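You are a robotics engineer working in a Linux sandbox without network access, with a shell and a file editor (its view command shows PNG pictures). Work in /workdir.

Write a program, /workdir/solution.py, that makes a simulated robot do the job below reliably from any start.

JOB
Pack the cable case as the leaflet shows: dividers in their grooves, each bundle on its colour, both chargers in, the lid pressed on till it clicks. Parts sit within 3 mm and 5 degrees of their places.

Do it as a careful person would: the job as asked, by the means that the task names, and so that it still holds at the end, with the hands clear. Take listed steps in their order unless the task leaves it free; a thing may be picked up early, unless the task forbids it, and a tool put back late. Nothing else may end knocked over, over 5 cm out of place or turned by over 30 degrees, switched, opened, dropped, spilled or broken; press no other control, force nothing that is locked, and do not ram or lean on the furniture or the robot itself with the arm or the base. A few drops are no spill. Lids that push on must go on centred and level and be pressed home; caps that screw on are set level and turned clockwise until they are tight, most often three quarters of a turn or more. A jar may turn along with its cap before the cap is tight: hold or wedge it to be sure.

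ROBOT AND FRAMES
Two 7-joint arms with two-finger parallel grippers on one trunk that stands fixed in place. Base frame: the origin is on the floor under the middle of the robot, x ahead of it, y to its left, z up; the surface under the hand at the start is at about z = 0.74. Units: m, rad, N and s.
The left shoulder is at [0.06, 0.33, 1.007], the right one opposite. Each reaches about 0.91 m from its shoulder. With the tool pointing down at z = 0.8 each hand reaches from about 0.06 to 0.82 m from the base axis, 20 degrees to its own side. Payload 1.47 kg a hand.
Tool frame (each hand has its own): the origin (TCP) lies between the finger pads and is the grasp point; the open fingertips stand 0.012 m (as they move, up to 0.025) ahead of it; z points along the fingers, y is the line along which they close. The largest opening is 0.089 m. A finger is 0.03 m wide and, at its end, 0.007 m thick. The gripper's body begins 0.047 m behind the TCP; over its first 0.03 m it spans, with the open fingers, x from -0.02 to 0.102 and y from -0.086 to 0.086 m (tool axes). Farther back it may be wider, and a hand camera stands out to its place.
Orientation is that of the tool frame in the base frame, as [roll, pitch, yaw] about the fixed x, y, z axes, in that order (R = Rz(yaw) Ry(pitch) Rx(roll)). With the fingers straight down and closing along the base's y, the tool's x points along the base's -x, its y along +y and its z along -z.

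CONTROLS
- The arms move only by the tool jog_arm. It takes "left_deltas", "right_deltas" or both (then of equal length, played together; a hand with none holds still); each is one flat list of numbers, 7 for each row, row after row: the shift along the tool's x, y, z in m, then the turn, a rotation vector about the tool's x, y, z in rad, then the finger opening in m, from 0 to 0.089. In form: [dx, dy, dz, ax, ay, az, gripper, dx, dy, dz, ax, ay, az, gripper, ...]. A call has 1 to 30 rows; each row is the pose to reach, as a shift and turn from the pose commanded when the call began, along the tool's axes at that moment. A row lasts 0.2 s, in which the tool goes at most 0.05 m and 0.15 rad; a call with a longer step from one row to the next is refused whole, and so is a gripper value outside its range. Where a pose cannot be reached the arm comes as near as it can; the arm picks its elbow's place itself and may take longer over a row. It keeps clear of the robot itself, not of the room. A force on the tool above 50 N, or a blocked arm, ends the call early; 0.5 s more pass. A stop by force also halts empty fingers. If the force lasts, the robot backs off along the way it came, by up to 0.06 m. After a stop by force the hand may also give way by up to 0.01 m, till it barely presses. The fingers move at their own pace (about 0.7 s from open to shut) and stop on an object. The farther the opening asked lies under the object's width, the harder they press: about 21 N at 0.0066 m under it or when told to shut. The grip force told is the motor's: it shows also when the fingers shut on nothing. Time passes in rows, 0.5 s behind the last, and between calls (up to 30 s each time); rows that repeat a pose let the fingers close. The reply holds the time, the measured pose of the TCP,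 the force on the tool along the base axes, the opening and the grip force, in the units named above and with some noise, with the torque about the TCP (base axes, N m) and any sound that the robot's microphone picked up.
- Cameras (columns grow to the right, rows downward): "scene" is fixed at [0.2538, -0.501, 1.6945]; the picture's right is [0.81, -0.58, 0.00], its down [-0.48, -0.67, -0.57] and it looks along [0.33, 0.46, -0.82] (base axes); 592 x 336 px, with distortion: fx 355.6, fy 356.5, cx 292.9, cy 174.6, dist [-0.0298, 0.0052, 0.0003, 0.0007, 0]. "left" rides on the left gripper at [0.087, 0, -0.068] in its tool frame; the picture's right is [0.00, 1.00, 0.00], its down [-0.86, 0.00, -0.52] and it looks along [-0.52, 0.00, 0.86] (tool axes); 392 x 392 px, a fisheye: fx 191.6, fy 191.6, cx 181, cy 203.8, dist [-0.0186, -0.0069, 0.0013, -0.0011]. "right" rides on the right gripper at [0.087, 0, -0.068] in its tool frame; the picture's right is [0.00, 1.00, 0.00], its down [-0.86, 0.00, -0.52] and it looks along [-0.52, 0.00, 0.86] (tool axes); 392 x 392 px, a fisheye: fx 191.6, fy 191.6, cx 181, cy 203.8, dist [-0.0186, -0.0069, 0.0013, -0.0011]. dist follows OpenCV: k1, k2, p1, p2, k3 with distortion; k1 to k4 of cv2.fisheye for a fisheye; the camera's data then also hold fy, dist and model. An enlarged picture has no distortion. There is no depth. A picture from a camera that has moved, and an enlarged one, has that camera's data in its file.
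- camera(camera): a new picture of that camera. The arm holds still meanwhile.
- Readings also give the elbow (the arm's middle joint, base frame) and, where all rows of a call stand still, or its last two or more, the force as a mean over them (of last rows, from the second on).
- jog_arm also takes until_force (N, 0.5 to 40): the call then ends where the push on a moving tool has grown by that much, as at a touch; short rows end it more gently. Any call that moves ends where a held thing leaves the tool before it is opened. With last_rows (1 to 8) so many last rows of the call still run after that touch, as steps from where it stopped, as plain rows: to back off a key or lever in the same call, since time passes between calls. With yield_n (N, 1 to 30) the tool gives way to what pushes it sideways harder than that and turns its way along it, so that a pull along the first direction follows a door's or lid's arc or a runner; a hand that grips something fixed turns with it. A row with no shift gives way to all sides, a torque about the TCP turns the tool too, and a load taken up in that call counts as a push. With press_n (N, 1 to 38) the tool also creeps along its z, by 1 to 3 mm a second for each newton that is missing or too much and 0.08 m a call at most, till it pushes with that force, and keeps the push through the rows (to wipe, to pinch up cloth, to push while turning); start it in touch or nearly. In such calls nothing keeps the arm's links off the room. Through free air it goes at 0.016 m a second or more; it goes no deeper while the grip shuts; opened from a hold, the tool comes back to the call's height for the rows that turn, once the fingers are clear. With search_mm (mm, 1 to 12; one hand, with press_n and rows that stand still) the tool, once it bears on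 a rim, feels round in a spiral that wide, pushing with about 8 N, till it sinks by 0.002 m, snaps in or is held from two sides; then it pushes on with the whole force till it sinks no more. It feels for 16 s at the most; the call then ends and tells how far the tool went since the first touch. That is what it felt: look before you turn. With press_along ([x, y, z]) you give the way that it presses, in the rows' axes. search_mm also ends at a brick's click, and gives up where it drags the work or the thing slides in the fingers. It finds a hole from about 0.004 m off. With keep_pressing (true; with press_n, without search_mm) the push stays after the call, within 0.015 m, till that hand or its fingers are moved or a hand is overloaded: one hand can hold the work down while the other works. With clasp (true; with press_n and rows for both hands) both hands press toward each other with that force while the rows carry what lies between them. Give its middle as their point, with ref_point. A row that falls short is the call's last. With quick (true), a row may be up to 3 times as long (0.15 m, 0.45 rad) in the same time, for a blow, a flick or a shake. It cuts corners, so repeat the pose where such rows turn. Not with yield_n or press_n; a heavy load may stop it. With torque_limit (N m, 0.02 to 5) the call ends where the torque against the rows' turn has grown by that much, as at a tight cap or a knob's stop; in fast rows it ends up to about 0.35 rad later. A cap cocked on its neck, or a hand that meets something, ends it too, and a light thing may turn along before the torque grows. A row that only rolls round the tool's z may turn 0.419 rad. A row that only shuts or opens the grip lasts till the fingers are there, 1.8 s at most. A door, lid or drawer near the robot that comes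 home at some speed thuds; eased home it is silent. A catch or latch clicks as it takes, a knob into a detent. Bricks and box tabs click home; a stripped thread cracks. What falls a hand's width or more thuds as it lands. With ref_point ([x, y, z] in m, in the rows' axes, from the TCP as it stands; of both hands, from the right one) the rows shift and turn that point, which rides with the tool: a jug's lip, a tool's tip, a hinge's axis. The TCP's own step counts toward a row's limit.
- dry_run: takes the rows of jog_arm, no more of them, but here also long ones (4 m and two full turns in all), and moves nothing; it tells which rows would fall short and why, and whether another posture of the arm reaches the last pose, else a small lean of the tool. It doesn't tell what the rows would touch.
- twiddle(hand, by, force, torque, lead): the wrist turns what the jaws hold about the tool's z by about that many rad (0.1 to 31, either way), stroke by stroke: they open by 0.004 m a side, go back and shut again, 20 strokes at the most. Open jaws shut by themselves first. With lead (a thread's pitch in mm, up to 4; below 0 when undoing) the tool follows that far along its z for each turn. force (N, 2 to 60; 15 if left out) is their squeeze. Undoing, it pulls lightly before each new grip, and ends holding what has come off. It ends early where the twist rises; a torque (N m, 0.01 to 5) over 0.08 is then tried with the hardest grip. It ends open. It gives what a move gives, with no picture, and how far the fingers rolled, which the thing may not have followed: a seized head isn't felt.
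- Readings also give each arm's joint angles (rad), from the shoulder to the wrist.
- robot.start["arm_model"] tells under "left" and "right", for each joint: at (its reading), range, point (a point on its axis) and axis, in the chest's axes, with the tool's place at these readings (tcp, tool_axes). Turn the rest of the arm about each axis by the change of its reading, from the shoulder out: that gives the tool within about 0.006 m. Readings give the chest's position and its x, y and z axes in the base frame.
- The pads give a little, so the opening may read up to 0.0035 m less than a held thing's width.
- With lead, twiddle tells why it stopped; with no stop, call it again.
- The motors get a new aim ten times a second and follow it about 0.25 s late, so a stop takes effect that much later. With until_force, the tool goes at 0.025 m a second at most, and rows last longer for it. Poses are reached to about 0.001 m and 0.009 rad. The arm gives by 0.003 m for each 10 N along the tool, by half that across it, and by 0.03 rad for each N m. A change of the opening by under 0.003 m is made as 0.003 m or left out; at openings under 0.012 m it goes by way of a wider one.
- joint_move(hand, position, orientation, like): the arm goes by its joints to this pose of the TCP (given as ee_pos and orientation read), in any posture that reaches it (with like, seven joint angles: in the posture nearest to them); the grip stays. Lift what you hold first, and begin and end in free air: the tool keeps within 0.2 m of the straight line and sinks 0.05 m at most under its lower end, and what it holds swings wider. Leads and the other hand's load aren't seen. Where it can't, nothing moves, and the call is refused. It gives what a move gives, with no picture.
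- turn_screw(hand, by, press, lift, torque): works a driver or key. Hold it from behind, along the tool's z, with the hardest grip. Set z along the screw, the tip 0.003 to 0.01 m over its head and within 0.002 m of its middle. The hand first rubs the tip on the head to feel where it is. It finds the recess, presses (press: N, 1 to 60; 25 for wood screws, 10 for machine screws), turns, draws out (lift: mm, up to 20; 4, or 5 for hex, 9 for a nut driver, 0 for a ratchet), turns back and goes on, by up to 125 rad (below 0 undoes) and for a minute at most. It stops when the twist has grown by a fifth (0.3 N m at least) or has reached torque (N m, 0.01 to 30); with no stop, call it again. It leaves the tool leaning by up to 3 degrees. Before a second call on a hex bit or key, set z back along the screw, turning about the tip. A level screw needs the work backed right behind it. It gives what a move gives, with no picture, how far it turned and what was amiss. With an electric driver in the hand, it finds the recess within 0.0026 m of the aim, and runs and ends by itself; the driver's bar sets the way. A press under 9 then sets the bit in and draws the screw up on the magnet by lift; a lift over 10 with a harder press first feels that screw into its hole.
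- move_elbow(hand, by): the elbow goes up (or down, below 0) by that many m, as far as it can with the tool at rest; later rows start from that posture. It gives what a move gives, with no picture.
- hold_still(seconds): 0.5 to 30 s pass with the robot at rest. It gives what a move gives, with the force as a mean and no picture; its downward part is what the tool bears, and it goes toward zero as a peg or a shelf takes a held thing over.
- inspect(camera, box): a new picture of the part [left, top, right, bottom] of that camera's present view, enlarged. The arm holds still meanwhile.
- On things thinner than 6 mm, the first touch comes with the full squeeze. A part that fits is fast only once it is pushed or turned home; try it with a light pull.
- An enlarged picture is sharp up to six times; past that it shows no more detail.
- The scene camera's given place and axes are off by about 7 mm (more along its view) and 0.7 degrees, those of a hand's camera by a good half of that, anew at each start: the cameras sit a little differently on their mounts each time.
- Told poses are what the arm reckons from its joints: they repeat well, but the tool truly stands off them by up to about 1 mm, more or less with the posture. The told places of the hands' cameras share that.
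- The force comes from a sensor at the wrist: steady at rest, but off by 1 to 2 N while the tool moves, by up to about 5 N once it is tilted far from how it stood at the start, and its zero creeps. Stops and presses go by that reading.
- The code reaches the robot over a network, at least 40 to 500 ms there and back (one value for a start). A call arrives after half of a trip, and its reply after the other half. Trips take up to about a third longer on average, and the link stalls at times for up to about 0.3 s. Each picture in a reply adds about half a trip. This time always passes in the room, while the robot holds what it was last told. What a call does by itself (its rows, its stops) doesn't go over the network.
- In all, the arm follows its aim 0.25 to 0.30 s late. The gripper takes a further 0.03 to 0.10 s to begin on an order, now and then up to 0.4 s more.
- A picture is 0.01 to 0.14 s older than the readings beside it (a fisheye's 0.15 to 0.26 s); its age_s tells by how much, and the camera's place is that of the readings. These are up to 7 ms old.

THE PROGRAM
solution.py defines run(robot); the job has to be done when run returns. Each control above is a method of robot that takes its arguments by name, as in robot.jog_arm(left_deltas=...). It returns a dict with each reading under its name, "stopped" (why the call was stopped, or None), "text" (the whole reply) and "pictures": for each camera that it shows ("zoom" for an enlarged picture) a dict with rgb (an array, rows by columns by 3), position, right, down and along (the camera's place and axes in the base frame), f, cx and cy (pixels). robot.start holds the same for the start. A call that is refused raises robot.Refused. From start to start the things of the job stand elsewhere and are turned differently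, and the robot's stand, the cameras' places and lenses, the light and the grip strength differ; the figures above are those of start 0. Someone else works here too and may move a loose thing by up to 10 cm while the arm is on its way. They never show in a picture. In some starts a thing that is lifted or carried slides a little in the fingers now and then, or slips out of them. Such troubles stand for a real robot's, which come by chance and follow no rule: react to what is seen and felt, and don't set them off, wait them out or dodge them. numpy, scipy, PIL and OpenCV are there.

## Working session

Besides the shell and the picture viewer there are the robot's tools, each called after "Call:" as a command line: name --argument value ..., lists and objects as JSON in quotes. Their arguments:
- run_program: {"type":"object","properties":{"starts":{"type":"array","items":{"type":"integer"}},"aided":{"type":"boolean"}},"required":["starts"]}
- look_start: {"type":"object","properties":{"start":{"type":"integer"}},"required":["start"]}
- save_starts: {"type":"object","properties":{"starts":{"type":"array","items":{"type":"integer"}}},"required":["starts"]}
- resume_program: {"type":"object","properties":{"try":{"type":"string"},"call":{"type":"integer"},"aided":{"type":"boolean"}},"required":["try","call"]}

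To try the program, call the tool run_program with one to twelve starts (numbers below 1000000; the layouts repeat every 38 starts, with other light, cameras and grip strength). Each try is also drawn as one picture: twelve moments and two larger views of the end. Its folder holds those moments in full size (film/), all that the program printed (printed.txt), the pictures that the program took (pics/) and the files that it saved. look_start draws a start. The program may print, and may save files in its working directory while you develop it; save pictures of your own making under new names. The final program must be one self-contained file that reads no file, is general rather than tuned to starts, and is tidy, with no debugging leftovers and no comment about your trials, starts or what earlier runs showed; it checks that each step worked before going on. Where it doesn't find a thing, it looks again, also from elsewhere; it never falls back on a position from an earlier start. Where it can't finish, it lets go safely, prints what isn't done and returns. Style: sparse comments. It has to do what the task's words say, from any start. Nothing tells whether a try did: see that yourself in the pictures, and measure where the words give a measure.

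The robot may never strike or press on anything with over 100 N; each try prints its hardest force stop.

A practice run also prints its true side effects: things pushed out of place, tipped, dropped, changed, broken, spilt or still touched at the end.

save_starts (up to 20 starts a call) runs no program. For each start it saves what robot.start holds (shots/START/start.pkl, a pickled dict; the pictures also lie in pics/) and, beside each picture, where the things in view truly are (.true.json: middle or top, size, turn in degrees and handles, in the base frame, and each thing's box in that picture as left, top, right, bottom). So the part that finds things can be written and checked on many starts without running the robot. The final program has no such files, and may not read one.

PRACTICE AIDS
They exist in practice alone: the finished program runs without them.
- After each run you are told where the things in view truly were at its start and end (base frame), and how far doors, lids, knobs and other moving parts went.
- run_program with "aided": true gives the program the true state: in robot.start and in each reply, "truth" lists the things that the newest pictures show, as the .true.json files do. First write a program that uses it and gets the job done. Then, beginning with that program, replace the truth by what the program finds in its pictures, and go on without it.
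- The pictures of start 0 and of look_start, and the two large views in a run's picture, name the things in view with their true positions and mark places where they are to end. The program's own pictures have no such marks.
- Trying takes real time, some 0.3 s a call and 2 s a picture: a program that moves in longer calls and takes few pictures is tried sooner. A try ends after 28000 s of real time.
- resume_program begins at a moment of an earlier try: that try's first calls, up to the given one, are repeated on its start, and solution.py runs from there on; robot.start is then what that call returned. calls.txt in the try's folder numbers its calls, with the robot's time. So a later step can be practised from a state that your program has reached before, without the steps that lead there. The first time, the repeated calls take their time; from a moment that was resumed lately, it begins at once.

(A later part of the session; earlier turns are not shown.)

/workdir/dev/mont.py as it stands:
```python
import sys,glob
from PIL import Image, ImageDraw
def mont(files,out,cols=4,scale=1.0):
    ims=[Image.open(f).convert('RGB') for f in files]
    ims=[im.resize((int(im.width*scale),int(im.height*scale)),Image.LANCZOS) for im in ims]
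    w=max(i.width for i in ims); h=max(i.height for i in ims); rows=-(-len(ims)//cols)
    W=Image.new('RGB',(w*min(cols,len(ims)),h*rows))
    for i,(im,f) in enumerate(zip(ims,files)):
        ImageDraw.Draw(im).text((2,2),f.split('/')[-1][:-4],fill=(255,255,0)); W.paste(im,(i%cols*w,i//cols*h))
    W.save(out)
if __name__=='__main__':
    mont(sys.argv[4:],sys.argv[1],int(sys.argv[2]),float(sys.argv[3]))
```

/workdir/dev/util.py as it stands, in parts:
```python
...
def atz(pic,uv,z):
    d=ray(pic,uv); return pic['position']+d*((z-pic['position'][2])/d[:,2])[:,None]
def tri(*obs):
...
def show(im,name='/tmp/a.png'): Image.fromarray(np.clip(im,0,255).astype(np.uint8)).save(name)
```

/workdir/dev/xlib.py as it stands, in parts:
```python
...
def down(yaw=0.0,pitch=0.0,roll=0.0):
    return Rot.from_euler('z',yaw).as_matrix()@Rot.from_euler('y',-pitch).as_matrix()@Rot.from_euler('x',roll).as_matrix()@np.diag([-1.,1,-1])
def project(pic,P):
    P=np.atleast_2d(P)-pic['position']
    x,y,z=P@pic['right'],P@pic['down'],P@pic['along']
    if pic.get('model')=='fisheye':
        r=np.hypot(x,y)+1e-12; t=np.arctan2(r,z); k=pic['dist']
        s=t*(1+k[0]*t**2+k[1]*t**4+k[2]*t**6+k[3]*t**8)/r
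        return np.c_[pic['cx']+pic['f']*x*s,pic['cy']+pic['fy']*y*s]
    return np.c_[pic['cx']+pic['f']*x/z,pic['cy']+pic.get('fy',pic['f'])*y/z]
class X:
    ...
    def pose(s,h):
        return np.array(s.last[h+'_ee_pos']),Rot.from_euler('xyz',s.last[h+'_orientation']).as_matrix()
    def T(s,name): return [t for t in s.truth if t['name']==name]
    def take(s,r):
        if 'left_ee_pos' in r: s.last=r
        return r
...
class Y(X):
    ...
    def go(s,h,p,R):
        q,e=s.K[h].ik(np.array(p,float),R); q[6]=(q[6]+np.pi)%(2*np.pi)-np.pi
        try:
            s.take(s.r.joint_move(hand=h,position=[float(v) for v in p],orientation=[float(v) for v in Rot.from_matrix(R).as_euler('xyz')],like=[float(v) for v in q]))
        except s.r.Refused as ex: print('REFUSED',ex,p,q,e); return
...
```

Call:
run_program --starts '[4]' --aided true

```text
start 4: the program ran to its end; ended at 66 s after 47 calls; force stops 0; side effects: cc divider is still touched; picture: runs/007_start4/film.png
truly, at the start (base frame, m): case divider middle [0.51, -0.24, 0.766], turned -90.0 degrees; case divider middle [0.546, -0.24, 0.766], turned -90.0 degrees; case divider middle [0.582, -0.24, 0.766], turned -90.0 degrees; case divider middle [0.618, -0.24, 0.766], turned -90.0 degrees; cable bundle middle [0.716, 0.321, 0.761], turned 3.0 degrees; cable bundle middle [0.764, 0.421, 0.758], turned -79.0 degrees; cable bundle middle [0.592, 0.418, 0.757], turned -140.0 degrees; cable bundle middle [0.585, 0.254, 0.761], turned 162.0 degrees; cable bundle middle [0.716, 0.252, 0.761], turned 0.0 degrees; travel charger middle [0.678, -0.214, 0.759], turned -83.0 degrees; travel charger middle [0.668, -0.288, 0.759], turned 113.0 degrees; case lid middle [0.718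, 0.04, 0.762], turned -90.0 degrees; cable case middle [0.545, 0.04, 0.766], turned -90.0 degrees; green work board middle [0.628, 0.04, 0.75], turned -90.0 degrees; orange t-shirt middle [0.537, -0.485, 0.767], its own corners (two of the hem, then the upper outer ends) [[0.528, -0.524, 0.746], [0.546, -0.538, 0.745], [0.628, -0.492, 0.746], [0.458, -0.581, 0.745]], the middle of its top edge [0.488, -0.481, 0.745], 25% lying open; laundry basket middle [0.55, -0.492, 0.76], turned -90.0 degrees
truly, at the end (base frame, m): case divider middle [0.51, -0.24, 0.766], turned -90.0 degrees; case divider middle [0.545, 0.05, 0.799], turned -180.0 degrees; case divider middle [0.582, -0.24, 0.766], turned -90.0 degrees; case divider middle [0.618, -0.24, 0.766], turned -90.0 degrees; cable bundle middle [0.715, 0.321, 0.761], turned 3.0 degrees; cable bundle middle [0.764, 0.421, 0.758], turned -79.0 degrees; cable bundle middle [0.592, 0.418, 0.757], turned -140.0 degrees; cable bundle middle [0.585, 0.254, 0.761], turned 161.0 degrees; cable bundle middle [0.715, 0.252, 0.761], turned 0.0 degrees; travel charger middle [0.678, -0.214, 0.759], turned -83.0 degrees; travel charger middle [0.668, -0.288, 0.759], turned 113.0 degrees; case lid middle [0.718, 0.04, 0.762], turned -90.0 degrees; cable case middle [0.544, 0.039, 0.766], turned -90.0 degrees; green work board middle [0.628, 0.04, 0.75], turned -90.0 degrees; amenity leaflet middle [0.914, -0.155, 0.873], turned -90.0 degrees; cable case leaflet middle [0.914, 0.285, 0.873], turned -90.0 degrees
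as the tool got ["stopped in row 1 (right hand): the force on the tool changed by as much as was asked; the commanded pose now lies on the row's line, as far along as the tool got"]
[{'name': 'case divider', 'centre': [0.51, -0.24, 0.766], 'size': [0.133, 0.003, 0.031], 'yaw': -90.0, 'tilt': 0, 'foot_top_z': [0.751, 0.782]}, {'name': 'case divider', 'centre': [0.545, 0.05, 0.799], 'size': [0.133, 0.003, 0.031], 'yaw': -180.0, 'tilt': 0, 'foot_top_z': [0.783, 0.815]}, {'name': 'case divider', 'centre': [0.582, -0.24, 0.766], 'size': [0.133, 0.003, 0.031], 'yaw': -90.0, 'tilt': 0, 'foot_top_z': [0.751, 0.782]}, {'name': 'case divider', 'centre': [0.618, -0.24, 0.766], 'size': [0.133, 0.003, 0.031], 'yaw': -90.0, 'tilt': 0, 'foot_top_z': [0.751, 0.782]}, {'name': 'cable bundle', 'centre': [0.715, 0.321, 0.761], 'size': [0.112, 0.031, 0.026], 'yaw': 3.0, 'tilt': 0, 'foot_top_z': [0.748, 0.774]}, {'name': 'cable bundle', 'centre': [0.764, 0.421, 0.758], 'size': [0.111, 0.033, 0.026], 'yaw': -79.0, 'tilt': 6, 'foot_top_z': [0.739, 0.777]}, {'name': 'cable bundle', 'centre': [0.592, 0.418, 0.757], 'size': [0.111, 0.033, 0.026], 'yaw': -140.0, 'tilt': 31, 'foot_top_z': [0.73, 0.784]}, {'name': 'cable bundle', 'centre': [0.585, 0.254, 0.761], 'size': [0.112, 0.032, 0.026], 'yaw': 161.0, 'tilt': 0, 'foot_top_z': [0.748, 0.774]}, {'name': 'cable bundle', 'centre': [0.715, 0.252, 0.761], 'size': [0.112, 0.035, 0.026], 'yaw': 0.0, 'tilt': 0, 'foot_top_z': [0.748, 0.774]}, {'name': 'travel charger', 'centre': [0.678, -0.214, 0.759], 'size': [0.036, 0.058, 0.023], 'yaw': -83.0, 'tilt': 0, 'foot_top_z': [0.748, 0.771]}, {'name': 'travel charger', 'centre': [0.668, -0.288, 0.759], 'size': [0.036, 0.058, 0.023], 'yaw': 113.0, 'tilt': 0, 'foot_top_z': [0.748, 0.771]}, {'name': 'case lid',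 'centre': [0.718, 0.04, 0.762], 'size': [0.317, 0.147, 0.029], 'yaw': -90.0, 'tilt': 0, 'foot_top_z': [0.748, 0.777]}, {'name': 'cable case', 'centre': [0.544, 0.039, 0.766], 'size': [0.31, 0.14, 0.036], 'yaw': -90.0, 'tilt': 0, 'foot_top_z': [0.748, 0.784]}, {'name': 'green work board', 'centre': [0.628, 0.04, 0.75], 'size': [0.76, 0.335, 0.02], 'yaw': -90.0, 'tilt': 0, 'foot_top_z': [0.74, 0.76]}, {'name': 'amenity leaflet', 'centre': [0.914, -0.155, 0.873], 'size': [0.42, 0.193, 0.265], 'yaw': -90.0, 'tilt': 0, 'foot_top_z': [0.74, 1.005]}, {'name': 'cable case leaflet', 'centre': [0.914, 0.285, 0.873], 'size': [0.42, 0.193, 0.265], 'yaw': -90.0, 'tilt': 0, 'foot_top_z': [0.74, 1.005]}]
```

```bash
cd /workdir/runs/007_start4; cut -c1-260 printed.txt; python3 ../../dev/mont.py /tmp/a.png 5 0.95 x*.png
```

```text
 left t 10.6 [0.4502 0.0462 0.9531] [ 0.0016 -1.002  -1.5766] F [-1.6, 0.7, -0.7] M [-0.15, -0.13, 0.2] op 0.0888 0.0 q [0.445, -0.04, -0.152, 2.372, 1.295, 0.99, 0.976] None []
 right t 12.1 [ 0.4504 -0.0996  0.9   ] [ 0.0016 -0.002   1.5726] F [-0.1, -0.1, 0.1] M [0.01, -0.02, 0.0] op 0.0888 0.1 q [0.726, 0.028, -0.195, 2.211, 0.01, 0.902, 2.094] None []
 right t 14.2 [ 0.4504 -0.0996  0.9   ] [ 0.0016 -0.002   1.5726] F [-0.2, -0.1, -0.1] M [0.01, -0.04, 0.0] op 0.04 0.1 q [0.726, 0.028, -0.195, 2.211, 0.01, 0.902, 2.094] None []
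 right t 16.0 [ 0.4504 -0.0996  0.9   ] [ 0.0016 -0.002   1.5726] F [-0.2, -0.2, 0.1] M [0.02, -0.04, 0.0] op 0.0252 0.1 q [0.726, 0.028, -0.195, 2.211, 0.01, 0.902, 2.094] None []
 right t 17.9 [ 0.4504 -0.0996  0.9   ] [ 0.0016 -0.002   1.5726] F [-0.3, -0.4, -0.1] M [0.06, -0.05, 0.01] op 0.0024 0.0 q [0.726, 0.028, -0.195, 2.211, 0.01, 0.902, 2.094] None []
 right t 37.0 [ 0.5462 -0.2397  0.8401] [ 0.0016 -0.002   1.5706] F [-0.2, 0.2, -0.2] M [-0.04, -0.03, 0.0] op 0.0164 0.1 q [0.208, 0.253, -0.026, 2.115, 0.014, 0.777, 1.744] None []
[0.0002, 0, 0] right t 37.8 [ 0.5462 -0.2397  0.8401] [ 0.0016 -0.002   1.5706] F [-0.1, 0.2, 0.1] M [-0.04, -0.02, 0.0] op 0.0164 0.1 q [0.208, 0.253, -0.026, 2.115, 0.014, 0.777, 1.744] None []
[0.0002, 0, 0] right t 38.7 [ 0.5462 -0.2397  0.8402] [ 0.0016 -0.002   1.5706] F [-0.2, -0.1, -0.2] M [0.02, -0.03, -0.01] op 0.0164 0.0 q [0.208, 0.253, -0.026, 2.115, 0.014, 0.777, 1.744] None []
[0.0002, 0, 0] right t 39.5 [ 0.5462 -0.2397  0.8402] [ 0.0016 -0.002   1.5706] F [-0.2, 0.2, 0.0] M [-0.04, -0.04, -0.01] op 0.0164 0.0 q [0.208, 0.253, -0.026, 2.115, 0.014, 0.777, 1.744] None []
[-0.0002, 0, 0] right t 40.3 [ 0.5462 -0.2396  0.8402] [ 0.0016 -0.002   1.5706] F [-0.2, 0.0, -0.2] M [-0.02, -0.03, 0.0] op 0.0164 0.1 q [0.208, 0.253, -0.026, 2.115, 0.014, 0.777, 1.744] None []
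[-0.0002, 0, 0] right t 41.2 [ 0.5462 -0.2397  0.8402] [ 0.0016 -0.002   1.5706] F [-0.2, 0.0, -0.1] M [0.0, -0.04, 0.0] op 0.0164 0.1 q [0.208, 0.253, -0.026, 2.115, 0.014, 0.777, 1.744] None []
[0, 0.0005, 0] right t 42.0 [ 0.5462 -0.2397  0.8401] [ 0.0016 -0.002   1.5706] F [-0.1, 0.0, 0.0] M [-0.01, -0.03, -0.01] op 0.0164 0.1 q [0.208, 0.253, -0.026, 2.115, 0.014, 0.777, 1.744] None []
[0, 0.0005, 0] right t 42.8 [ 0.5462 -0.2386  0.8405] [ 0.0016 -0.002   1.5706] F [-0.2, 0.0, -0.2] M [0.0, -0.04, 0.0] op 0.0164 0.1 q [0.209, 0.253, -0.026, 2.114, 0.014, 0.777, 1.745] None []
[0, -0.0005, 0] right t 43.7 [ 0.5461 -0.2398  0.8402] [ 0.0016 -0.002   1.5706] F [-0.2, 0.1, 0.0] M [-0.02, -0.03, 0.01] op 0.0164 0.1 q [0.208, 0.253, -0.026, 2.115, 0.014, 0.777, 1.744] None []
[0, 0, 0] right t 44.5 [ 0.5462 -0.2396  0.8403] [ 0.0016 -0.002   1.5706] F [-0.1, 0.0, -0.3] M [-0.01, -0.04, 0.0] op 0.0164 0.1 q [0.208, 0.253, -0.026, 2.114, 0.014, 0.777, 1.744] None []
[0, 0, 0] right t 45.4 [ 0.5462 -0.2396  0.8403] [ 0.0016 -0.002   1.5706] F [-0.1, -0.2, -0.2] M [0.02, -0.02, 0.0] op 0.0164 0.0 q [0.208, 0.253, -0.026, 2.114, 0.014, 0.777, 1.744] None []
conv right t 46.2 [ 0.5455 -0.2405  0.8297] [ 0.0016 -0.002   1.5706] F [0.1, -0.2, -0.1] M [0.03, 0.0, 0.01] op 0.0164 0.0 q [0.208, 0.271, -0.026, 2.126, 0.014, 0.747, 1.742] None []
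conv right t 47.0 [ 0.5471 -0.24    0.8297] [-0.0016  0.003   1.5706] F [-0.1, -0.1, -0.5] M [0.01, -0.02, 0.0] op 0.0164 0.1 q [0.211, 0.272, -0.03, 2.122, 0.007, 0.745, 1.751] None []
conv right t 47.9 [ 0.5458 -0.2395  0.8304] [-0.0016  0.003   1.5706] F [0.0, -0.1, -0.4] M [0.01, 0.0, 0.0] op 0.0164 0.1 q [0.213, 0.267, -0.028, 2.126, 0.007, 0.747, 1.751] None []
down right t 50.3 [ 0.5456 -0.2395  0.7895] [-0.0016  0.003   1.5706] F [0.0, -0.2, -0.4] M [0.03, 0.0, 0.0] op 0.0164 0.1 q [0.213, 0.353, -0.028, 2.145, 0.01, 0.644, 1.749] None []
grip right t 52.0 [ 0.546  -0.2397  0.7896] [-0.0036 -0.005   1.5686] F [0.7, -0.4, -0.3] M [0.03, -0.07, -0.04] op 0.0028 24.5 q [0.208, 0.351, -0.024, 2.149, 0.023, 0.637, 1.738] None []
up right t 53.4 [ 0.5458 -0.2396  0.8601] [0.0016 0.     1.5726] F [-0.3, -0.1, -0.3] M [0.03, -0.06, 0.0] op 0.0028 24.8 q [0.215, 0.215, -0.031, 2.1, 0.009, 0.827, 1.747] None []
over right t 59.4 [0.5441 0.0511 0.8579] [0.0016 0.002  0.0036] F [0.2, -0.4, -0.4] M [0.05, 0.02, 0.0] op 0.0028 24.9 q [0.668, 0.597, -0.003, 1.529, 0.005, 1.014, -2.482] None []
conv right t 61.0 [0.5454 0.0517 0.8294] [-0.0006 -0.002  -0.0036] F [0.1, -0.1, -0.4] M [0.01, 0.01, 0.01] op 0.0028 24.7 q [0.667, 0.639, 0.0, 1.548, -0.002, 0.953, -2.47] None []
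conv right t 62.0 [0.5442 0.0505 0.8273] [-0.0006 -0.002  -0.0036] F [0.0, -0.1, -0.1] M [0.01, 0.01, -0.01] op 0.0028 24.7 q [0.667, 0.637, 0.0, 1.559, -0.002, 0.946, -2.47] None []
conv right t 63.6 [0.5443 0.0505 0.8272] [-0.0006 -0.002   0.0056] F [-0.1, 0.0, -0.2] M [0.0, -0.02, 0.01] op 0.0028 25.0 q [0.665, 0.637, 0.002, 1.559, -0.003, 0.946, -2.478] None []
ins right t 65.8 [0.5443 0.0505 0.8221] [-0.0016 -0.002   0.0056] F [0.0, -0.1, -0.1] M [0.02, 0.0, 0.01] op 0.0028 24.7 q [0.663, 0.646, 0.005, 1.56, -0.005, 0.935, -2.477] stopped in row 1 (right hand): the force on the tool changed by as much as was asked; 
[{'name': 'case divider', 'centre': [0.51, -0.24, 0.766], 'size': [0.133, 0.003, 0.031], 'yaw': -90.0, 'tilt': 0, 'foot_top_z': [0.751, 0.782]}, {'name': 'case divider', 'centre': [0.545, 0.05, 0.799], 'size': [0.133, 0.003, 0.031], 'yaw': -180.0, 'tilt': 0, '
```

View /tmp/a.png

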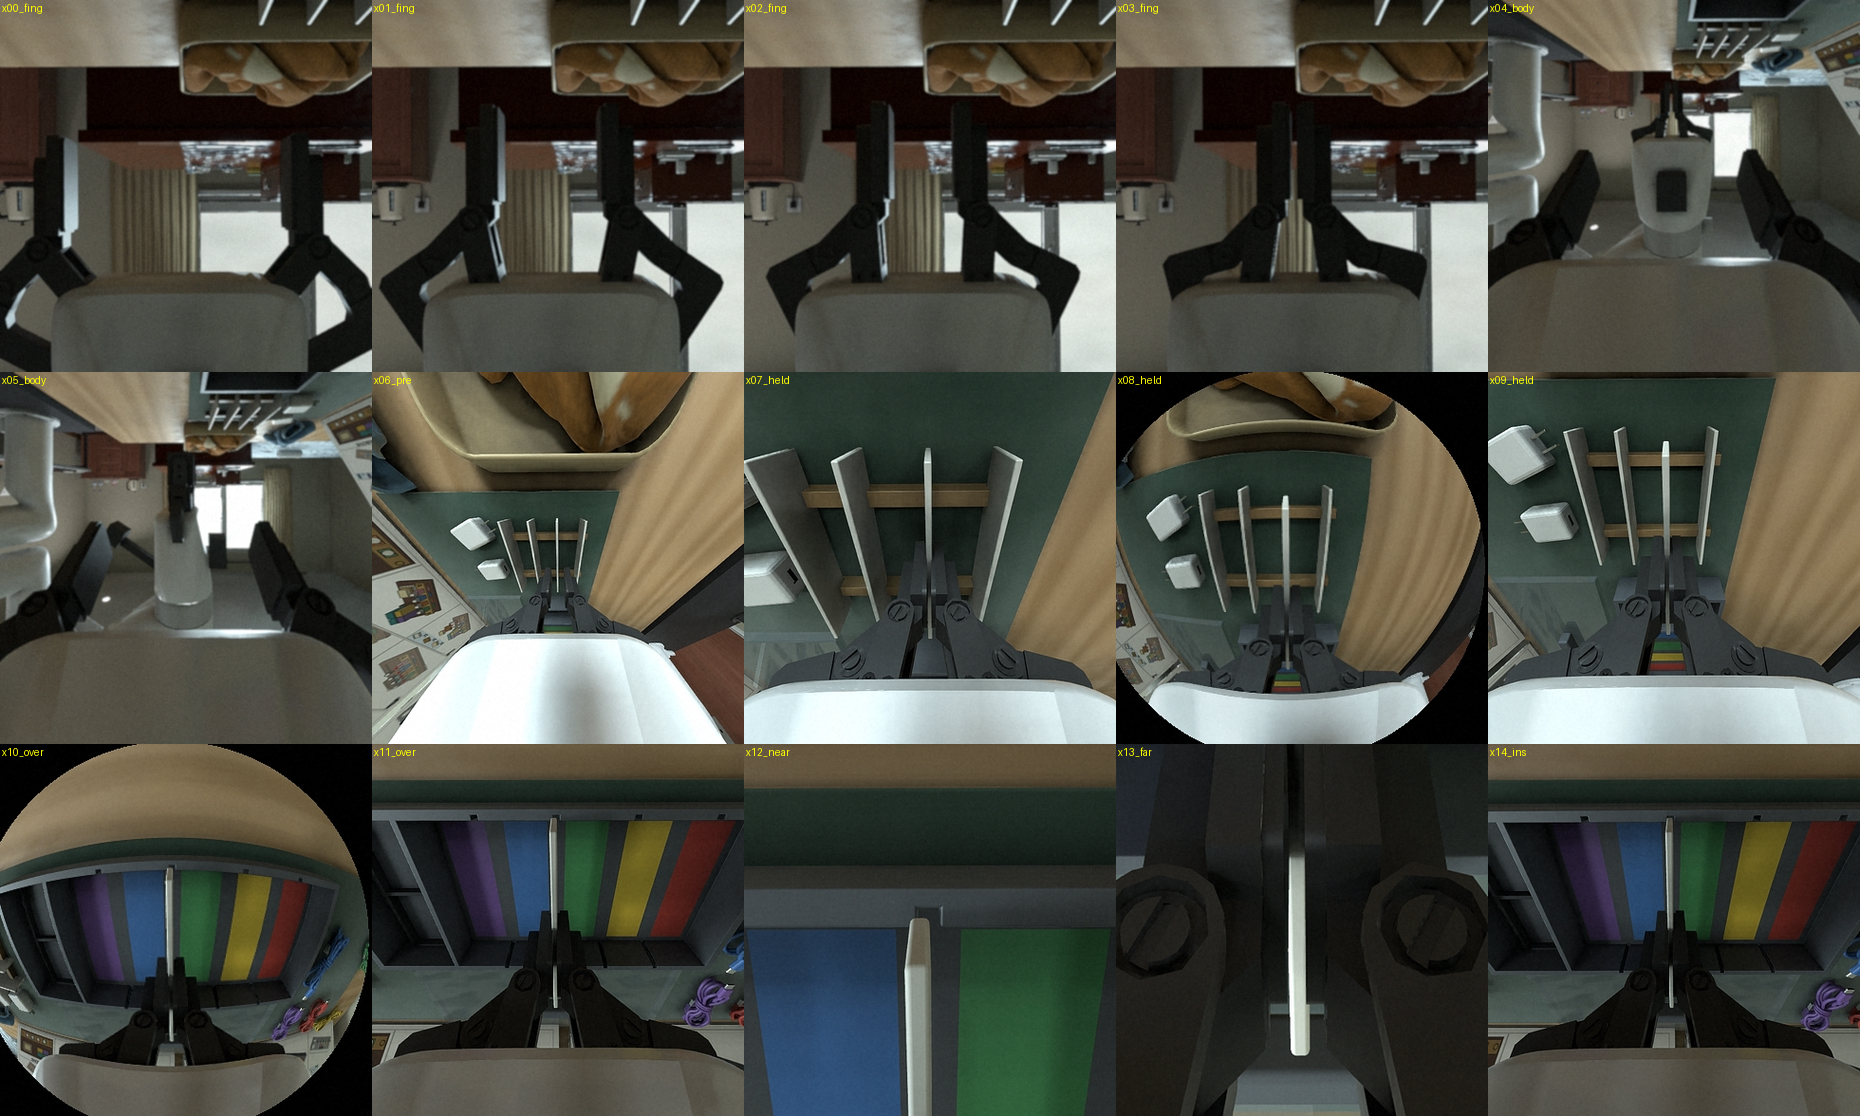

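```bash
cd /workdir/dev; cat > e4.py <<'E'
def run(robot):
    x=Y(robot); h='right'; P=np.array([0.5445,0.051,0.85]); R0=down()
    x.go(h,P,R0); cmd=[P.copy(),R0.copy()]
    def to(offs,tag,**kw):
        rows=[]
        for o in offs:
            p=P+np.array(o[:3])/1000; R=Rot.from_euler('z',o[3]/1000).as_matrix()@R0
            rows+=[*(cmd[1].T@(p-cmd[0])),*Rot.from_matrix(cmd[1].T@R).as_rotvec(),0.0888]
        x.take(robot.jog_arm(right_deltas=[float(v) for v in rows],**kw)); cmd[:]=[p,R]
        pm,Rm=x.pose(h); print(tag,o,'err',np.round((pm-p)*1000,1),np.round(Rot.from_matrix(Rm@R.T).as_rotvec()*1000,1),'abs',np.round((pm-P)*1000,1),x.last['right_joint angles'])
    to([(0,0,0,0)],'still'); to([(0,0,0,0)]*10,'still')
    for i in list(range(1,11))+list(range(9,-1,-1)): to([(0,i*0.2,0,0)],'y')
    for i in list(range(1,9))+list(range(7,-1,-1)): to([(0,0,0,i*2)],'yaw')
    for i in range(3): to([(0,0,10,0),(0,0,0,0)],'z trip')
    for i in range(2): to([(5,5,5,30),(0,0,0,0)],'all trip')
    for i in range(2): to([(-5,-5,-5,-30),(0,0,0,0)],'all trip-')
    for i in range(2): to([(5*a,5*a,5*a,30*a) for a in (1,.5,.25,.12,.06,.03,0)],'slow trip')
    for i in range(2): to([(2*a,2*a,2*a,20*a) for a in (1,-.8,.6,-.5,.4,-.3,.2,-.1,0)],'dither')
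    for i in range(1,13): to([(0,0,-i*1.5,0)],'z')
E
cat xlib.py kin.py e4.py > ../solution.py
```

```text
(no output)
```

Call:
run_program --starts '[4]'

```text
start 4: the program ran to its end; ended at 63 s after 62 calls; force stops 0; side effects: none; picture: runs/008_start4/film.png
truly, at the start (base frame, m): case divider middle [0.51, -0.24, 0.766], turned -90.0 degrees; case divider middle [0.546, -0.24, 0.766], turned -90.0 degrees; case divider middle [0.582, -0.24, 0.766], turned -90.0 degrees; case divider middle [0.618, -0.24, 0.766], turned -90.0 degrees; cable bundle middle [0.716, 0.321, 0.761], turned 3.0 degrees; cable bundle middle [0.764, 0.421, 0.758], turned -79.0 degrees; cable bundle middle [0.592, 0.418, 0.757], turned -140.0 degrees; cable bundle middle [0.585, 0.254, 0.761], turned 162.0 degrees; cable bundle middle [0.716, 0.252, 0.761], turned 0.0 degrees; travel charger middle [0.678, -0.214, 0.759], turned -83.0 degrees; travel charger middle [0.668, -0.288, 0.759], turned 113.0 degrees; case lid middle [0.718, 0.04, 0.762], turned -90.0 degrees; cable case middle [0.545, 0.04, 0.766], turned -90.0 degrees; green work board middle [0.628, 0.04, 0.75], turned -90.0 degrees; orange t-shirt middle [0.537, -0.485, 0.767], its own corners (two of the hem, then the upper outer ends) [[0.528, -0.524, 0.746], [0.546, -0.538, 0.745], [0.628, -0.492, 0.746], [0.458, -0.581, 0.745]], the middle of its top edge [0.488, -0.481, 0.745], 25% lying open; laundry basket middle [0.55, -0.492, 0.76], turned -90.0 degrees
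truly, at the end (base frame, m): case divider middle [0.51, -0.24, 0.766], turned -90.0 degrees; case divider middle [0.546, -0.24, 0.766], turned -90.0 degrees; case divider middle [0.582, -0.24, 0.766], turned -90.0 degrees; case divider middle [0.618, -0.24, 0.766], turned -90.0 degrees; cable bundle middle [0.716, 0.321, 0.761], turned 3.0 degrees; cable bundle middle [0.764, 0.421, 0.758], turned -79.0 degrees; cable bundle middle [0.592, 0.418, 0.757], turned -140.0 degrees; cable bundle middle [0.585, 0.254, 0.761], turned 162.0 degrees; cable bundle middle [0.716, 0.252, 0.761], turned 0.0 degrees; travel charger middle [0.678, -0.214, 0.759], turned -83.0 degrees; travel charger middle [0.668, -0.288, 0.759], turned 113.0 degrees; case lid middle [0.718, 0.04, 0.762], turned -90.0 degrees; cable case middle [0.545, 0.04, 0.766], turned -90.0 degrees; green work board middle [0.628, 0.04, 0.75], turned -90.0 degrees; amenity leaflet middle [0.914, -0.155, 0.873], turned -90.0 degrees; cable case leaflet middle [0.914, 0.285, 0.873], turned -90.0 degrees
0.009, 1.541, 0.002, 0.993, -2.477]
all trip (0, 0, 0, 0) err [0.  0.2 0.8] [-0.6 -5.   1.6] abs [0.  0.2 0.8] [0.672, 0.606, -0.005, 1.538, 0.0, 0.993, -2.477]
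all trip- (0, 0, 0, 0) err [ 0.  -0.1  0. ] [-0.4  0.  -1.6] abs [ 0.  -0.1  0. ] [0.668, 0.607, -0.003, 1.536, 0.002, 0.998, -2.475]
all trip- (0, 0, 0, 0) err [ 0.5 -0.2  0.2] [-1.6  2.  -1.6] abs [ 0.5 -0.2  0.2] [0.667, 0.609, -0.002, 1.532, 0.0, 1.002, -2.475]
slow trip (0, 0, 0, 0) err [-0.1  0.8  0. ] [-1.6  2.   3.6] abs [-0.1  0.8  0. ] [0.665, 0.613, 0.003, 1.529, -0.002, 1.004, -2.475]
slow trip (0, 0, 0, 0) err [ 0.3 -0.4  0.1] [-1.6  2.  -3.6] abs [ 0.3 -0.4  0.1] [0.661, 0.611, 0.005, 1.531, -0.003, 1.004, -2.47]
dither (0, 0, 0, 0) err [-0.1 -0.4  0.4] [-1.6  1.  -0.4] abs [-0.1 -0.4  0.4] [0.66, 0.609, 0.009, 1.534, -0.005, 1.002, -2.471]
dither (0, 0, 0, 0) err [ 0.2 -0.1  0.4] [ 0.4 -0.  -0.4] abs [ 0.2 -0.1  0.4] [0.656, 0.609, 0.012, 1.534, -0.009, 1.0, -2.471]
z (0, 0, -1.5, 0) err [ 0.3  0.  -0.7] [-1.6  1.  -0.4] abs [ 0.3  0.  -2.2] [0.656, 0.613, 0.012, 1.534, -0.009, 0.997, -2.471]
z (0, 0, -3.0, 0) err [ 0.4 -0.2  0. ] [ 0.4 -0.  -0.4] abs [ 0.4 -0.2 -3. ] [0.656, 0.614, 0.012, 1.536, -0.009, 0.993, -2.471]
z (0, 0, -4.5, 0) err [ 0.1 -0.2  0.2] [ 0.4  1.  -0.4] abs [ 0.1 -0.2 -4.3] [0.656, 0.614, 0.012, 1.538, -0.009, 0.991, -2.471]
z (0, 0, -6.0, 0) err [ 0.3  0.  -0.4] [-1.6  1.  -0.4] abs [ 0.3  0.  -6.4] [0.656, 0.62, 0.014, 1.538, -0.009, 0.986, -2.471]
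z (0, 0, -7.5, 0) err [0.5 0.  0.2] [ 0.4 -0.  -0.4] abs [ 0.5  0.  -7.3] [0.656, 0.62, 0.014, 1.539, -0.009, 0.984, -2.471]
z (0, 0, -9.0, 0) err [ 0.6 -0.1 -0.2] [-1.6  1.  -0.4] abs [ 0.6 -0.1 -9.2] [0.654, 0.623, 0.014, 1.539, -0.01, 0.981, -2.47]
z (0, 0, -10.5, 0) err [ 0.4 -0.1 -0.1] [ 0.4 -0.  -0.4] abs [  0.4  -0.1 -10.6] [0.654, 0.625, 0.014, 1.541, -0.01, 0.977, -2.47]
z (0, 0, -12.0, 0) err [0.5 0.  0.3] [ 0.4 -0.  -0.4] abs [  0.5   0.  -11.7] [0.654, 0.625, 0.014, 1.543, -0.01, 0.974, -2.47]
z (0, 0, -13.5, 0) err [-0.4  0.5 -0.3] [ 0.4 -0.  -0.4] abs [ -0.4   0.5 -13.8] [0.656, 0.627, 0.014, 1.546, -0.01, 0.969, -2.468]
z (0, 0, -15.0, 0) err [ 0.4  0.1 -0.2] [ 0.4 -0.  -0.4] abs [  0.4   0.1 -15.2] [0.654, 0.63, 0.014, 1.545, -0.01, 0.969, -2.47]
z (0, 0, -16.5, 0) err [0.5 0.3 0.6] [ 0.4 -0.  -0.4] abs [  0.5   0.3 -15.9] [0.654, 0.632, 0.016, 1.546, -0.01, 0.965, -2.47]
z (0, 0, -18.0, 0) err [ 0.4  0.2 -0.3] [ 0.4  1.  -0.4] abs [  0.4   0.2 -18.3] [0.654, 0.635, 0.016, 1.546, -0.01, 0.962, -2.47]
```

```bash
cd /workdir/runs/008_start4; cut -c1-260 printed.txt
```

```text
still (0, 0, 0, 0) err [-0.4  0.   0.4] [-1.6 -4.  -0.4] abs [-0.4  0.   0.4] [0.684, 0.606, -0.021, 1.539, 0.01, 0.995, -2.482]
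still (0, 0, 0, 0) err [-0.4  0.   0.4] [-1.6 -4.  -0.4] abs [-0.4  0.   0.4] [0.684, 0.606, -0.021, 1.539, 0.01, 0.995, -2.482]
y (0, 0.2, 0, 0) err [-0.4 -0.2  0.3] [-1.6 -4.  -0.4] abs [-0.4  0.   0.3] [0.684, 0.606, -0.021, 1.539, 0.01, 0.995, -2.482]
y (0, 0.4, 0, 0) err [-0.4 -0.4  0.3] [-1.6 -4.  -0.4] abs [-0.4  0.   0.3] [0.684, 0.606, -0.021, 1.539, 0.01, 0.995, -2.482]
y (0, 0.6000000000000001, 0, 0) err [-0.4  0.5  0.3] [-1.6 -4.  -0.4] abs [-0.4  1.1  0.3] [0.686, 0.609, -0.021, 1.536, 0.01, 0.997, -2.48]
y (0, 0.8, 0, 0) err [-0.3  0.3  0.3] [-1.6 -4.  -0.4] abs [-0.3  1.1  0.3] [0.686, 0.609, -0.021, 1.536, 0.01, 0.997, -2.48]
y (0, 1.0, 0, 0) err [-0.3  0.1  0.4] [-1.6 -4.  -0.4] abs [-0.3  1.1  0.4] [0.686, 0.609, -0.021, 1.536, 0.01, 0.997, -2.48]
y (0, 1.2000000000000002, 0, 0) err [-0.3 -0.1  0.4] [-1.6 -4.  -0.4] abs [-0.3  1.1  0.4] [0.686, 0.609, -0.021, 1.536, 0.01, 0.997, -2.48]
y (0, 1.4000000000000001, 0, 0) err [-0.3 -0.3  0.4] [-1.6 -4.  -0.4] abs [-0.3  1.1  0.4] [0.686, 0.609, -0.021, 1.536, 0.01, 0.997, -2.48]
y (0, 1.6, 0, 0) err [-0.3 -0.5  0.4] [-1.6 -4.  -0.4] abs [-0.3  1.1  0.4] [0.686, 0.609, -0.021, 1.536, 0.01, 0.997, -2.48]
y (0, 1.8, 0, 0) err [-0.2  0.5  0.4] [-1.6 -4.  -0.4] abs [-0.2  2.3  0.4] [0.686, 0.611, -0.021, 1.531, 0.01, 0.998, -2.478]
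y (0, 2.0, 0, 0) err [-0.1  0.2  0.5] [-1.6 -4.  -0.4] abs [-0.1  2.2  0.5] [0.686, 0.611, -0.021, 1.531, 0.01, 0.998, -2.478]
y (0, 1.8, 0, 0) err [-0.1  0.4  0.5] [-1.6 -4.  -0.4] abs [-0.1  2.2  0.5] [0.686, 0.611, -0.021, 1.531, 0.01, 0.998, -2.478]
y (0, 1.6, 0, 0) err [-0.1  0.6  0.4] [-1.6 -4.  -0.4] abs [-0.1  2.2  0.4] [0.686, 0.611, -0.021, 1.531, 0.01, 0.998, -2.478]
y (0, 1.4000000000000001, 0, 0) err [-0.1  0.8  0.5] [-1.6 -4.  -0.4] abs [-0.1  2.2  0.5] [0.686, 0.611, -0.021, 1.531, 0.01, 0.998, -2.478]
y (0, 1.2000000000000002, 0, 0) err [-0.1 -0.4  0.5] [-1.6 -4.  -0.4] abs [-0.1  0.8  0.5] [0.684, 0.607, -0.021, 1.536, 0.01, 0.997, -2.48]
y (0, 1.0, 0, 0) err [-0.2 -0.1  0.5] [-1.6 -4.  -0.4] abs [-0.2  0.9  0.5] [0.686, 0.609, -0.021, 1.536, 0.01, 0.997, -2.48]
y (0, 0.8, 0, 0) err [-0.2  0.1  0.5] [-1.6 -4.  -0.4] abs [-0.2  0.9  0.5] [0.686, 0.609, -0.021, 1.536, 0.01, 0.997, -2.48]
y (0, 0.6000000000000001, 0, 0) err [-0.2  0.3  0.5] [-1.6 -4.  -0.4] abs [-0.2  0.9  0.5] [0.686, 0.609, -0.021, 1.536, 0.01, 0.997, -2.48]
y (0, 0.4, 0, 0) err [-0.2  0.5  0.5] [-1.6 -4.  -0.4] abs [-0.2  0.9  0.5] [0.686, 0.609, -0.021, 1.536, 0.01, 0.997, -2.48]
y (0, 0.2, 0, 0) err [-0.1 -0.4  0.4] [-1.6 -4.  -0.4] abs [-0.1 -0.2  0.4] [0.684, 0.606, -0.021, 1.539, 0.01, 0.995, -2.482]
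y (0, 0.0, 0, 0) err [-0.2 -0.1  0.4] [-1.6 -4.  -0.4] abs [-0.2 -0.1  0.4] [0.684, 0.606, -0.021, 1.539, 0.01, 0.995, -2.482]
yaw (0, 0, 0, 2) err [-0.2 -0.1  0.4] [-1.6 -4.  -2.4] abs [-0.2 -0.1  0.4] [0.684, 0.606, -0.021, 1.539, 0.01, 0.995, -2.482]
yaw (0, 0, 0, 4) err [-0.2 -0.1  0.4] [-1.6 -4.  -4.4] abs [-0.2 -0.1  0.4] [0.684, 0.606, -0.021, 1.539, 0.01, 0.995, -2.482]
yaw (0, 0, 0, 6) err [-0.2 -0.1  0.4] [-1.6 -4.  -6.4] abs [-0.2 -0.1  0.4] [0.684, 0.606, -0.021, 1.539, 0.01, 0.995, -2.482]
yaw (0, 0, 0, 8) err [-0.1 -0.1  0.4] [-1.6 -3.   2.6] abs [-0.1 -0.1  0.4] [0.682, 0.606, -0.019, 1.539, 0.009, 0.995, -2.489]
yaw (0, 0, 0, 10) err [-0.2 -0.1  0.4] [-1.6 -3.  -1.4] abs [-0.2 -0.1  0.4] [0.682, 0.606, -0.019, 1.539, 0.009, 0.995, -2.489]
yaw (0, 0, 0, 12) err [-0.2 -0.1  0.4] [-1.6 -3.  -3.4] abs [-0.2 -0.1  0.4] [0.682, 0.606, -0.019, 1.539, 0.009, 0.995, -2.489]
yaw (0, 0, 0, 14) err [-0.1 -0.1  0.4] [-1.6 -3.  -5.4] abs [-0.1 -0.1  0.4] [0.682, 0.606, -0.019, 1.539, 0.009, 0.995, -2.489]
yaw (0, 0, 0, 16) err [-0.2 -0.1  0.4] [-1.5 -3.   1.6] abs [-0.2 -0.1  0.4] [0.681, 0.606, -0.017, 1.539, 0.007, 0.995, -2.498]
yaw (0, 0, 0, 14) err [-0.1 -0.1  0.4] [-1.5 -3.   3.6] abs [-0.1 -0.1  0.4] [0.681, 0.606, -0.017, 1.539, 0.009, 0.995, -2.498]
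yaw (0, 0, 0, 12) err [-0.1 -0.1  0.4] [-1.6 -4.  -3.4] abs [-0.1 -0.1  0.4] [0.682, 0.606, -0.019, 1.539, 0.009, 0.995, -2.489]
yaw (0, 0, 0, 10) err [-0.1 -0.1  0.4] [-1.6 -4.  -1.4] abs [-0.1 -0.1  0.4] [0.682, 0.606, -0.019, 1.539, 0.009, 0.995, -2.489]
yaw (0, 0, 0, 8) err [-0.1 -0.1  0.4] [-1.6 -4.   0.6] abs [-0.1 -0.1  0.4] [0.682, 0.606, -0.019, 1.539, 0.009, 0.995, -2.489]
yaw (0, 0, 0, 6) err [-0.1 -0.1  0.4] [-1.6 -4.   2.6] abs [-0.1 -0.1  0.4] [0.682, 0.606, -0.019, 1.539, 0.009, 0.995, -2.489]
yaw (0, 0, 0, 4) err [-0.1 -0.1  0.4] [-1.6 -4.   4.6] abs [-0.1 -0.1  0.4] [0.682, 0.606, -0.019, 1.539, 0.009, 0.995, -2.489]
yaw (0, 0, 0, 2) err [-0.1 -0.1  0.4] [-1.6 -3.  -2.4] abs [-0.1 -0.1  0.4] [0.682, 0.606, -0.019, 1.539, 0.01, 0.995, -2.48]
yaw (0, 0, 0, 0) err [-0.1 -0.1  0.4] [-1.6 -3.  -0.4] abs [-0.1 -0.1  0.4] [0.682, 0.606, -0.019, 1.539, 0.01, 0.995, -2.48]
z trip (0, 0, 0, 0) err [0.3 0.4 0.5] [-0.6 -3.  -0.4] abs [0.3 0.4 0.5] [0.681, 0.609, -0.016, 1.536, 0.007, 0.997, -2.48]
z trip (0, 0, 0, 0) err [-0.4 -0.2  0.6] [-1.6 -3.  -0.4] abs [-0.4 -0.2  0.6] [0.677, 0.604, -0.014, 1.541, 0.005, 0.993, -2.478]
z trip (0, 0, 0, 0) err [0.2 0.1 0.1] [-1.6 -3.  -0.4] abs [0.2 0.1 0.1] [0.675, 0.607, -0.01, 1.538, 0.003, 0.995, -2.477]
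all trip (0, 0, 0, 0) err [ 0.  -0.4  0.2] [-0.6 -3.   1.6] abs [ 0.  -0.4  0.2] [0.674, 0.606, -0.009, 1.541, 0.002, 0.993, -2.477]
all trip (0, 0, 0, 0) err [0.  0.2 0.8] [-0.6 -5.   1.6] abs [0.  0.2 0.8] [0.672, 0.606, -0.005, 1.538, 0.0, 0.993, -2.477]
all trip- (0, 0, 0, 0) err [ 0.  -0.1  0. ] [-0.4  0.  -1.6] abs [ 0.  -0.1  0. ] [0.668, 0.607, -0.003, 1.536, 0.002, 0.998, -2.475]
all trip- (0, 0, 0, 0) err [ 0.5 -0.2  0.2] [-1.6  2.  -1.6] abs [ 0.5 -0.2  0.2] [0.667, 0.609, -0.002, 1.532, 0.0, 1.002, -2.475]
slow trip (0, 0, 0, 0) err [-0.1  0.8  0. ] [-1.6  2.   3.6] abs [-0.1  0.8  0. ] [0.665, 0.613, 0.003, 1.529, -0.002, 1.004, -2.475]
slow trip (0, 0, 0, 0) err [ 0.3 -0.4  0.1] [-1.6  2.  -3.6] abs [ 0.3 -0.4  0.1] [0.661, 0.611, 0.005, 1.531, -0.003, 1.004, -2.47]
dither (0, 0, 0, 0) err [-0.1 -0.4  0.4] [-1.6  1.  -0.4] abs [-0.1 -0.4  0.4] [0.66, 0.609, 0.009, 1.534, -0.005, 1.002, -2.471]
dither (0, 0, 0, 0) err [ 0.2 -0.1  0.4] [ 0.4 -0.  -0.4] abs [ 0.2 -0.1  0.4] [0.656, 0.609, 0.012, 1.534, -0.009, 1.0, -2.471]
z (0, 0, -1.5, 0) err [ 0.3  0.  -0.7] [-1.6  1.  -0.4] abs [ 0.3  0.  -2.2] [0.656, 0.613, 0.012, 1.534, -0.009, 0.997, -2.471]
z (0, 0, -3.0, 0) err [ 0.4 -0.2  0. ] [ 0.4 -0.  -0.4] abs [ 0.4 -0.2 -3. ] [0.656, 0.614, 0.012, 1.536, -0.009, 0.993, -2.471]
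z (0, 0, -4.5, 0) err [ 0.1 -0.2  0.2] [ 0.4  1.  -0.4] abs [ 0.1 -0.2 -4.3] [0.656, 0.614, 0.012, 1.538, -0.009, 0.991, -2.471]
z (0, 0, -6.0, 0) err [ 0.3  0.  -0.4] [-1.6  1.  -0.4] abs [ 0.3  0.  -6.4] [0.656, 0.62, 0.014, 1.538, -0.009, 0.986, -2.471]
z (0, 0, -7.5, 0) err [0.5 0.  0.2] [ 0.4 -0.  -0.4] abs [ 0.5  0.  -7.3] [0.656, 0.62, 0.014, 1.539, -0.009, 0.984, -2.471]
z (0, 0, -9.0, 0) err [ 0.6 -0.1 -0.2] [-1.6  1.  -0.4] abs [ 0.6 -0.1 -9.2] [0.654, 0.623, 0.014, 1.539, -0.01, 0.981, -2.47]
z (0, 0, -10.5, 0) err [ 0.4 -0.1 -0.1] [ 0.4 -0.  -0.4] abs [  0.4  -0.1 -10.6] [0.654, 0.625, 0.014, 1.541, -0.01, 0.977, -2.47]
z (0, 0, -12.0, 0) err [0.5 0.  0.3] [ 0.4 -0.  -0.4] abs [  0.5   0.  -11.7] [0.654, 0.625, 0.014, 1.543, -0.01, 0.974, -2.47]
z (0, 0, -13.5, 0) err [-0.4  0.5 -0.3] [ 0.4 -0.  -0.4] abs [ -0.4   0.5 -13.8] [0.656, 0.627, 0.014, 1.546, -0.01, 0.969, -2.468]
z (0, 0, -15.0, 0) err [ 0.4  0.1 -0.2] [ 0.4 -0.  -0.4] abs [  0.4   0.1 -15.2] [0.654, 0.63, 0.014, 1.545, -0.01, 0.969, -2.47]
z (0, 0, -16.5, 0) err [0.5 0.3 0.6] [ 0.4 -0.  -0.4] abs [  0.5   0.3 -15.9] [0.654, 0.632, 0.016, 1.546, -0.01, 0.965, -2.47]
z (0, 0, -18.0, 0) err [ 0.4  0.2 -0.3] [ 0.4  1.  -0.4] abs [  0.4   0.2 -18.3] [0.654, 0.635, 0.016, 1.546, -0.01, 0.962, -2.47]
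```

```bash
cd /workdir/dev; python3 -c "
from util import *
from geo_cam import cam
" 2>/dev/null; cat >> util.py <<'E'
def cam(p,d):
    A=np.c_[p['right'],p['down'],p['along']]; B=A@Rot.from_rotvec(d[3:]).as_matrix()
    return dict(p,position=p['position']+A@d[:3],right=B[:,0],down=B[:,1],along=B[:,2])
def plane(p,o,U,V,ur,vr,k,gam=1.0,step=10):
    a,b=np.meshgrid(np.arange(*ur,1/k),np.arange(*vr,1/k))
    P=np.array(o)+(a.ravel()[:,None]*np.array(U)+b.ravel()[:,None]*np.array(V))/1000
    uv=project(p,P).astype(np.float32).reshape(a.shape+(2,)); im=cv2.remap(p['rgb'],uv[...,0],uv[...,1],cv2.INTER_CUBIC)
    im=(255*(im/255)**gam).astype(np.uint8)
    if step:
      for u in range(ur[0],ur[1],step):
        c=int((u-ur[0])*k); im[::4,c]=(255,255,0); cv2.putText(im,str(u),(c+1,10),0,0.35,(255,0,0))
      for v in range(vr[0],vr[1],step):
        c=int((v-vr[0])*k); im[c,::4]=(255,255,0); cv2.putText(im,str(v),(1,c+10),0,0.35,(255,0,0))
    return im
E
python3 -c "
from util import *
S=pickle.load(open('../runs/007_start4/saved.pkl','rb')); m=pickle.load(open('geo.pkl','rb'))[2]
ims=[plane(cam(S[i],m['left']),[0.4504,-0.0996+0.012,0.9],[1,0,0],[0,0,-1],(-70,70),(-60,40),6,0.5) for i in (0,1,2,3)]
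show(np.vstack([np.hstack(ims[:2]),np.hstack(ims[2:])]))
a=plane(cam(S[4],m['left']),[0.4504,-0.0996,0.9],[1,0,0],[0,0,-1],(-120,120),(-220,40),3,0.6,20)
b=plane(cam(S[5],m['left']),[0.4504,-0.0996,0.9],[1,0,0],[0,0,-1],(-140,120),(-220,40),3,0.6,20)
show(np.hstack([a,b]),'/tmp/b.png')
"

```

```text
(no output)
```

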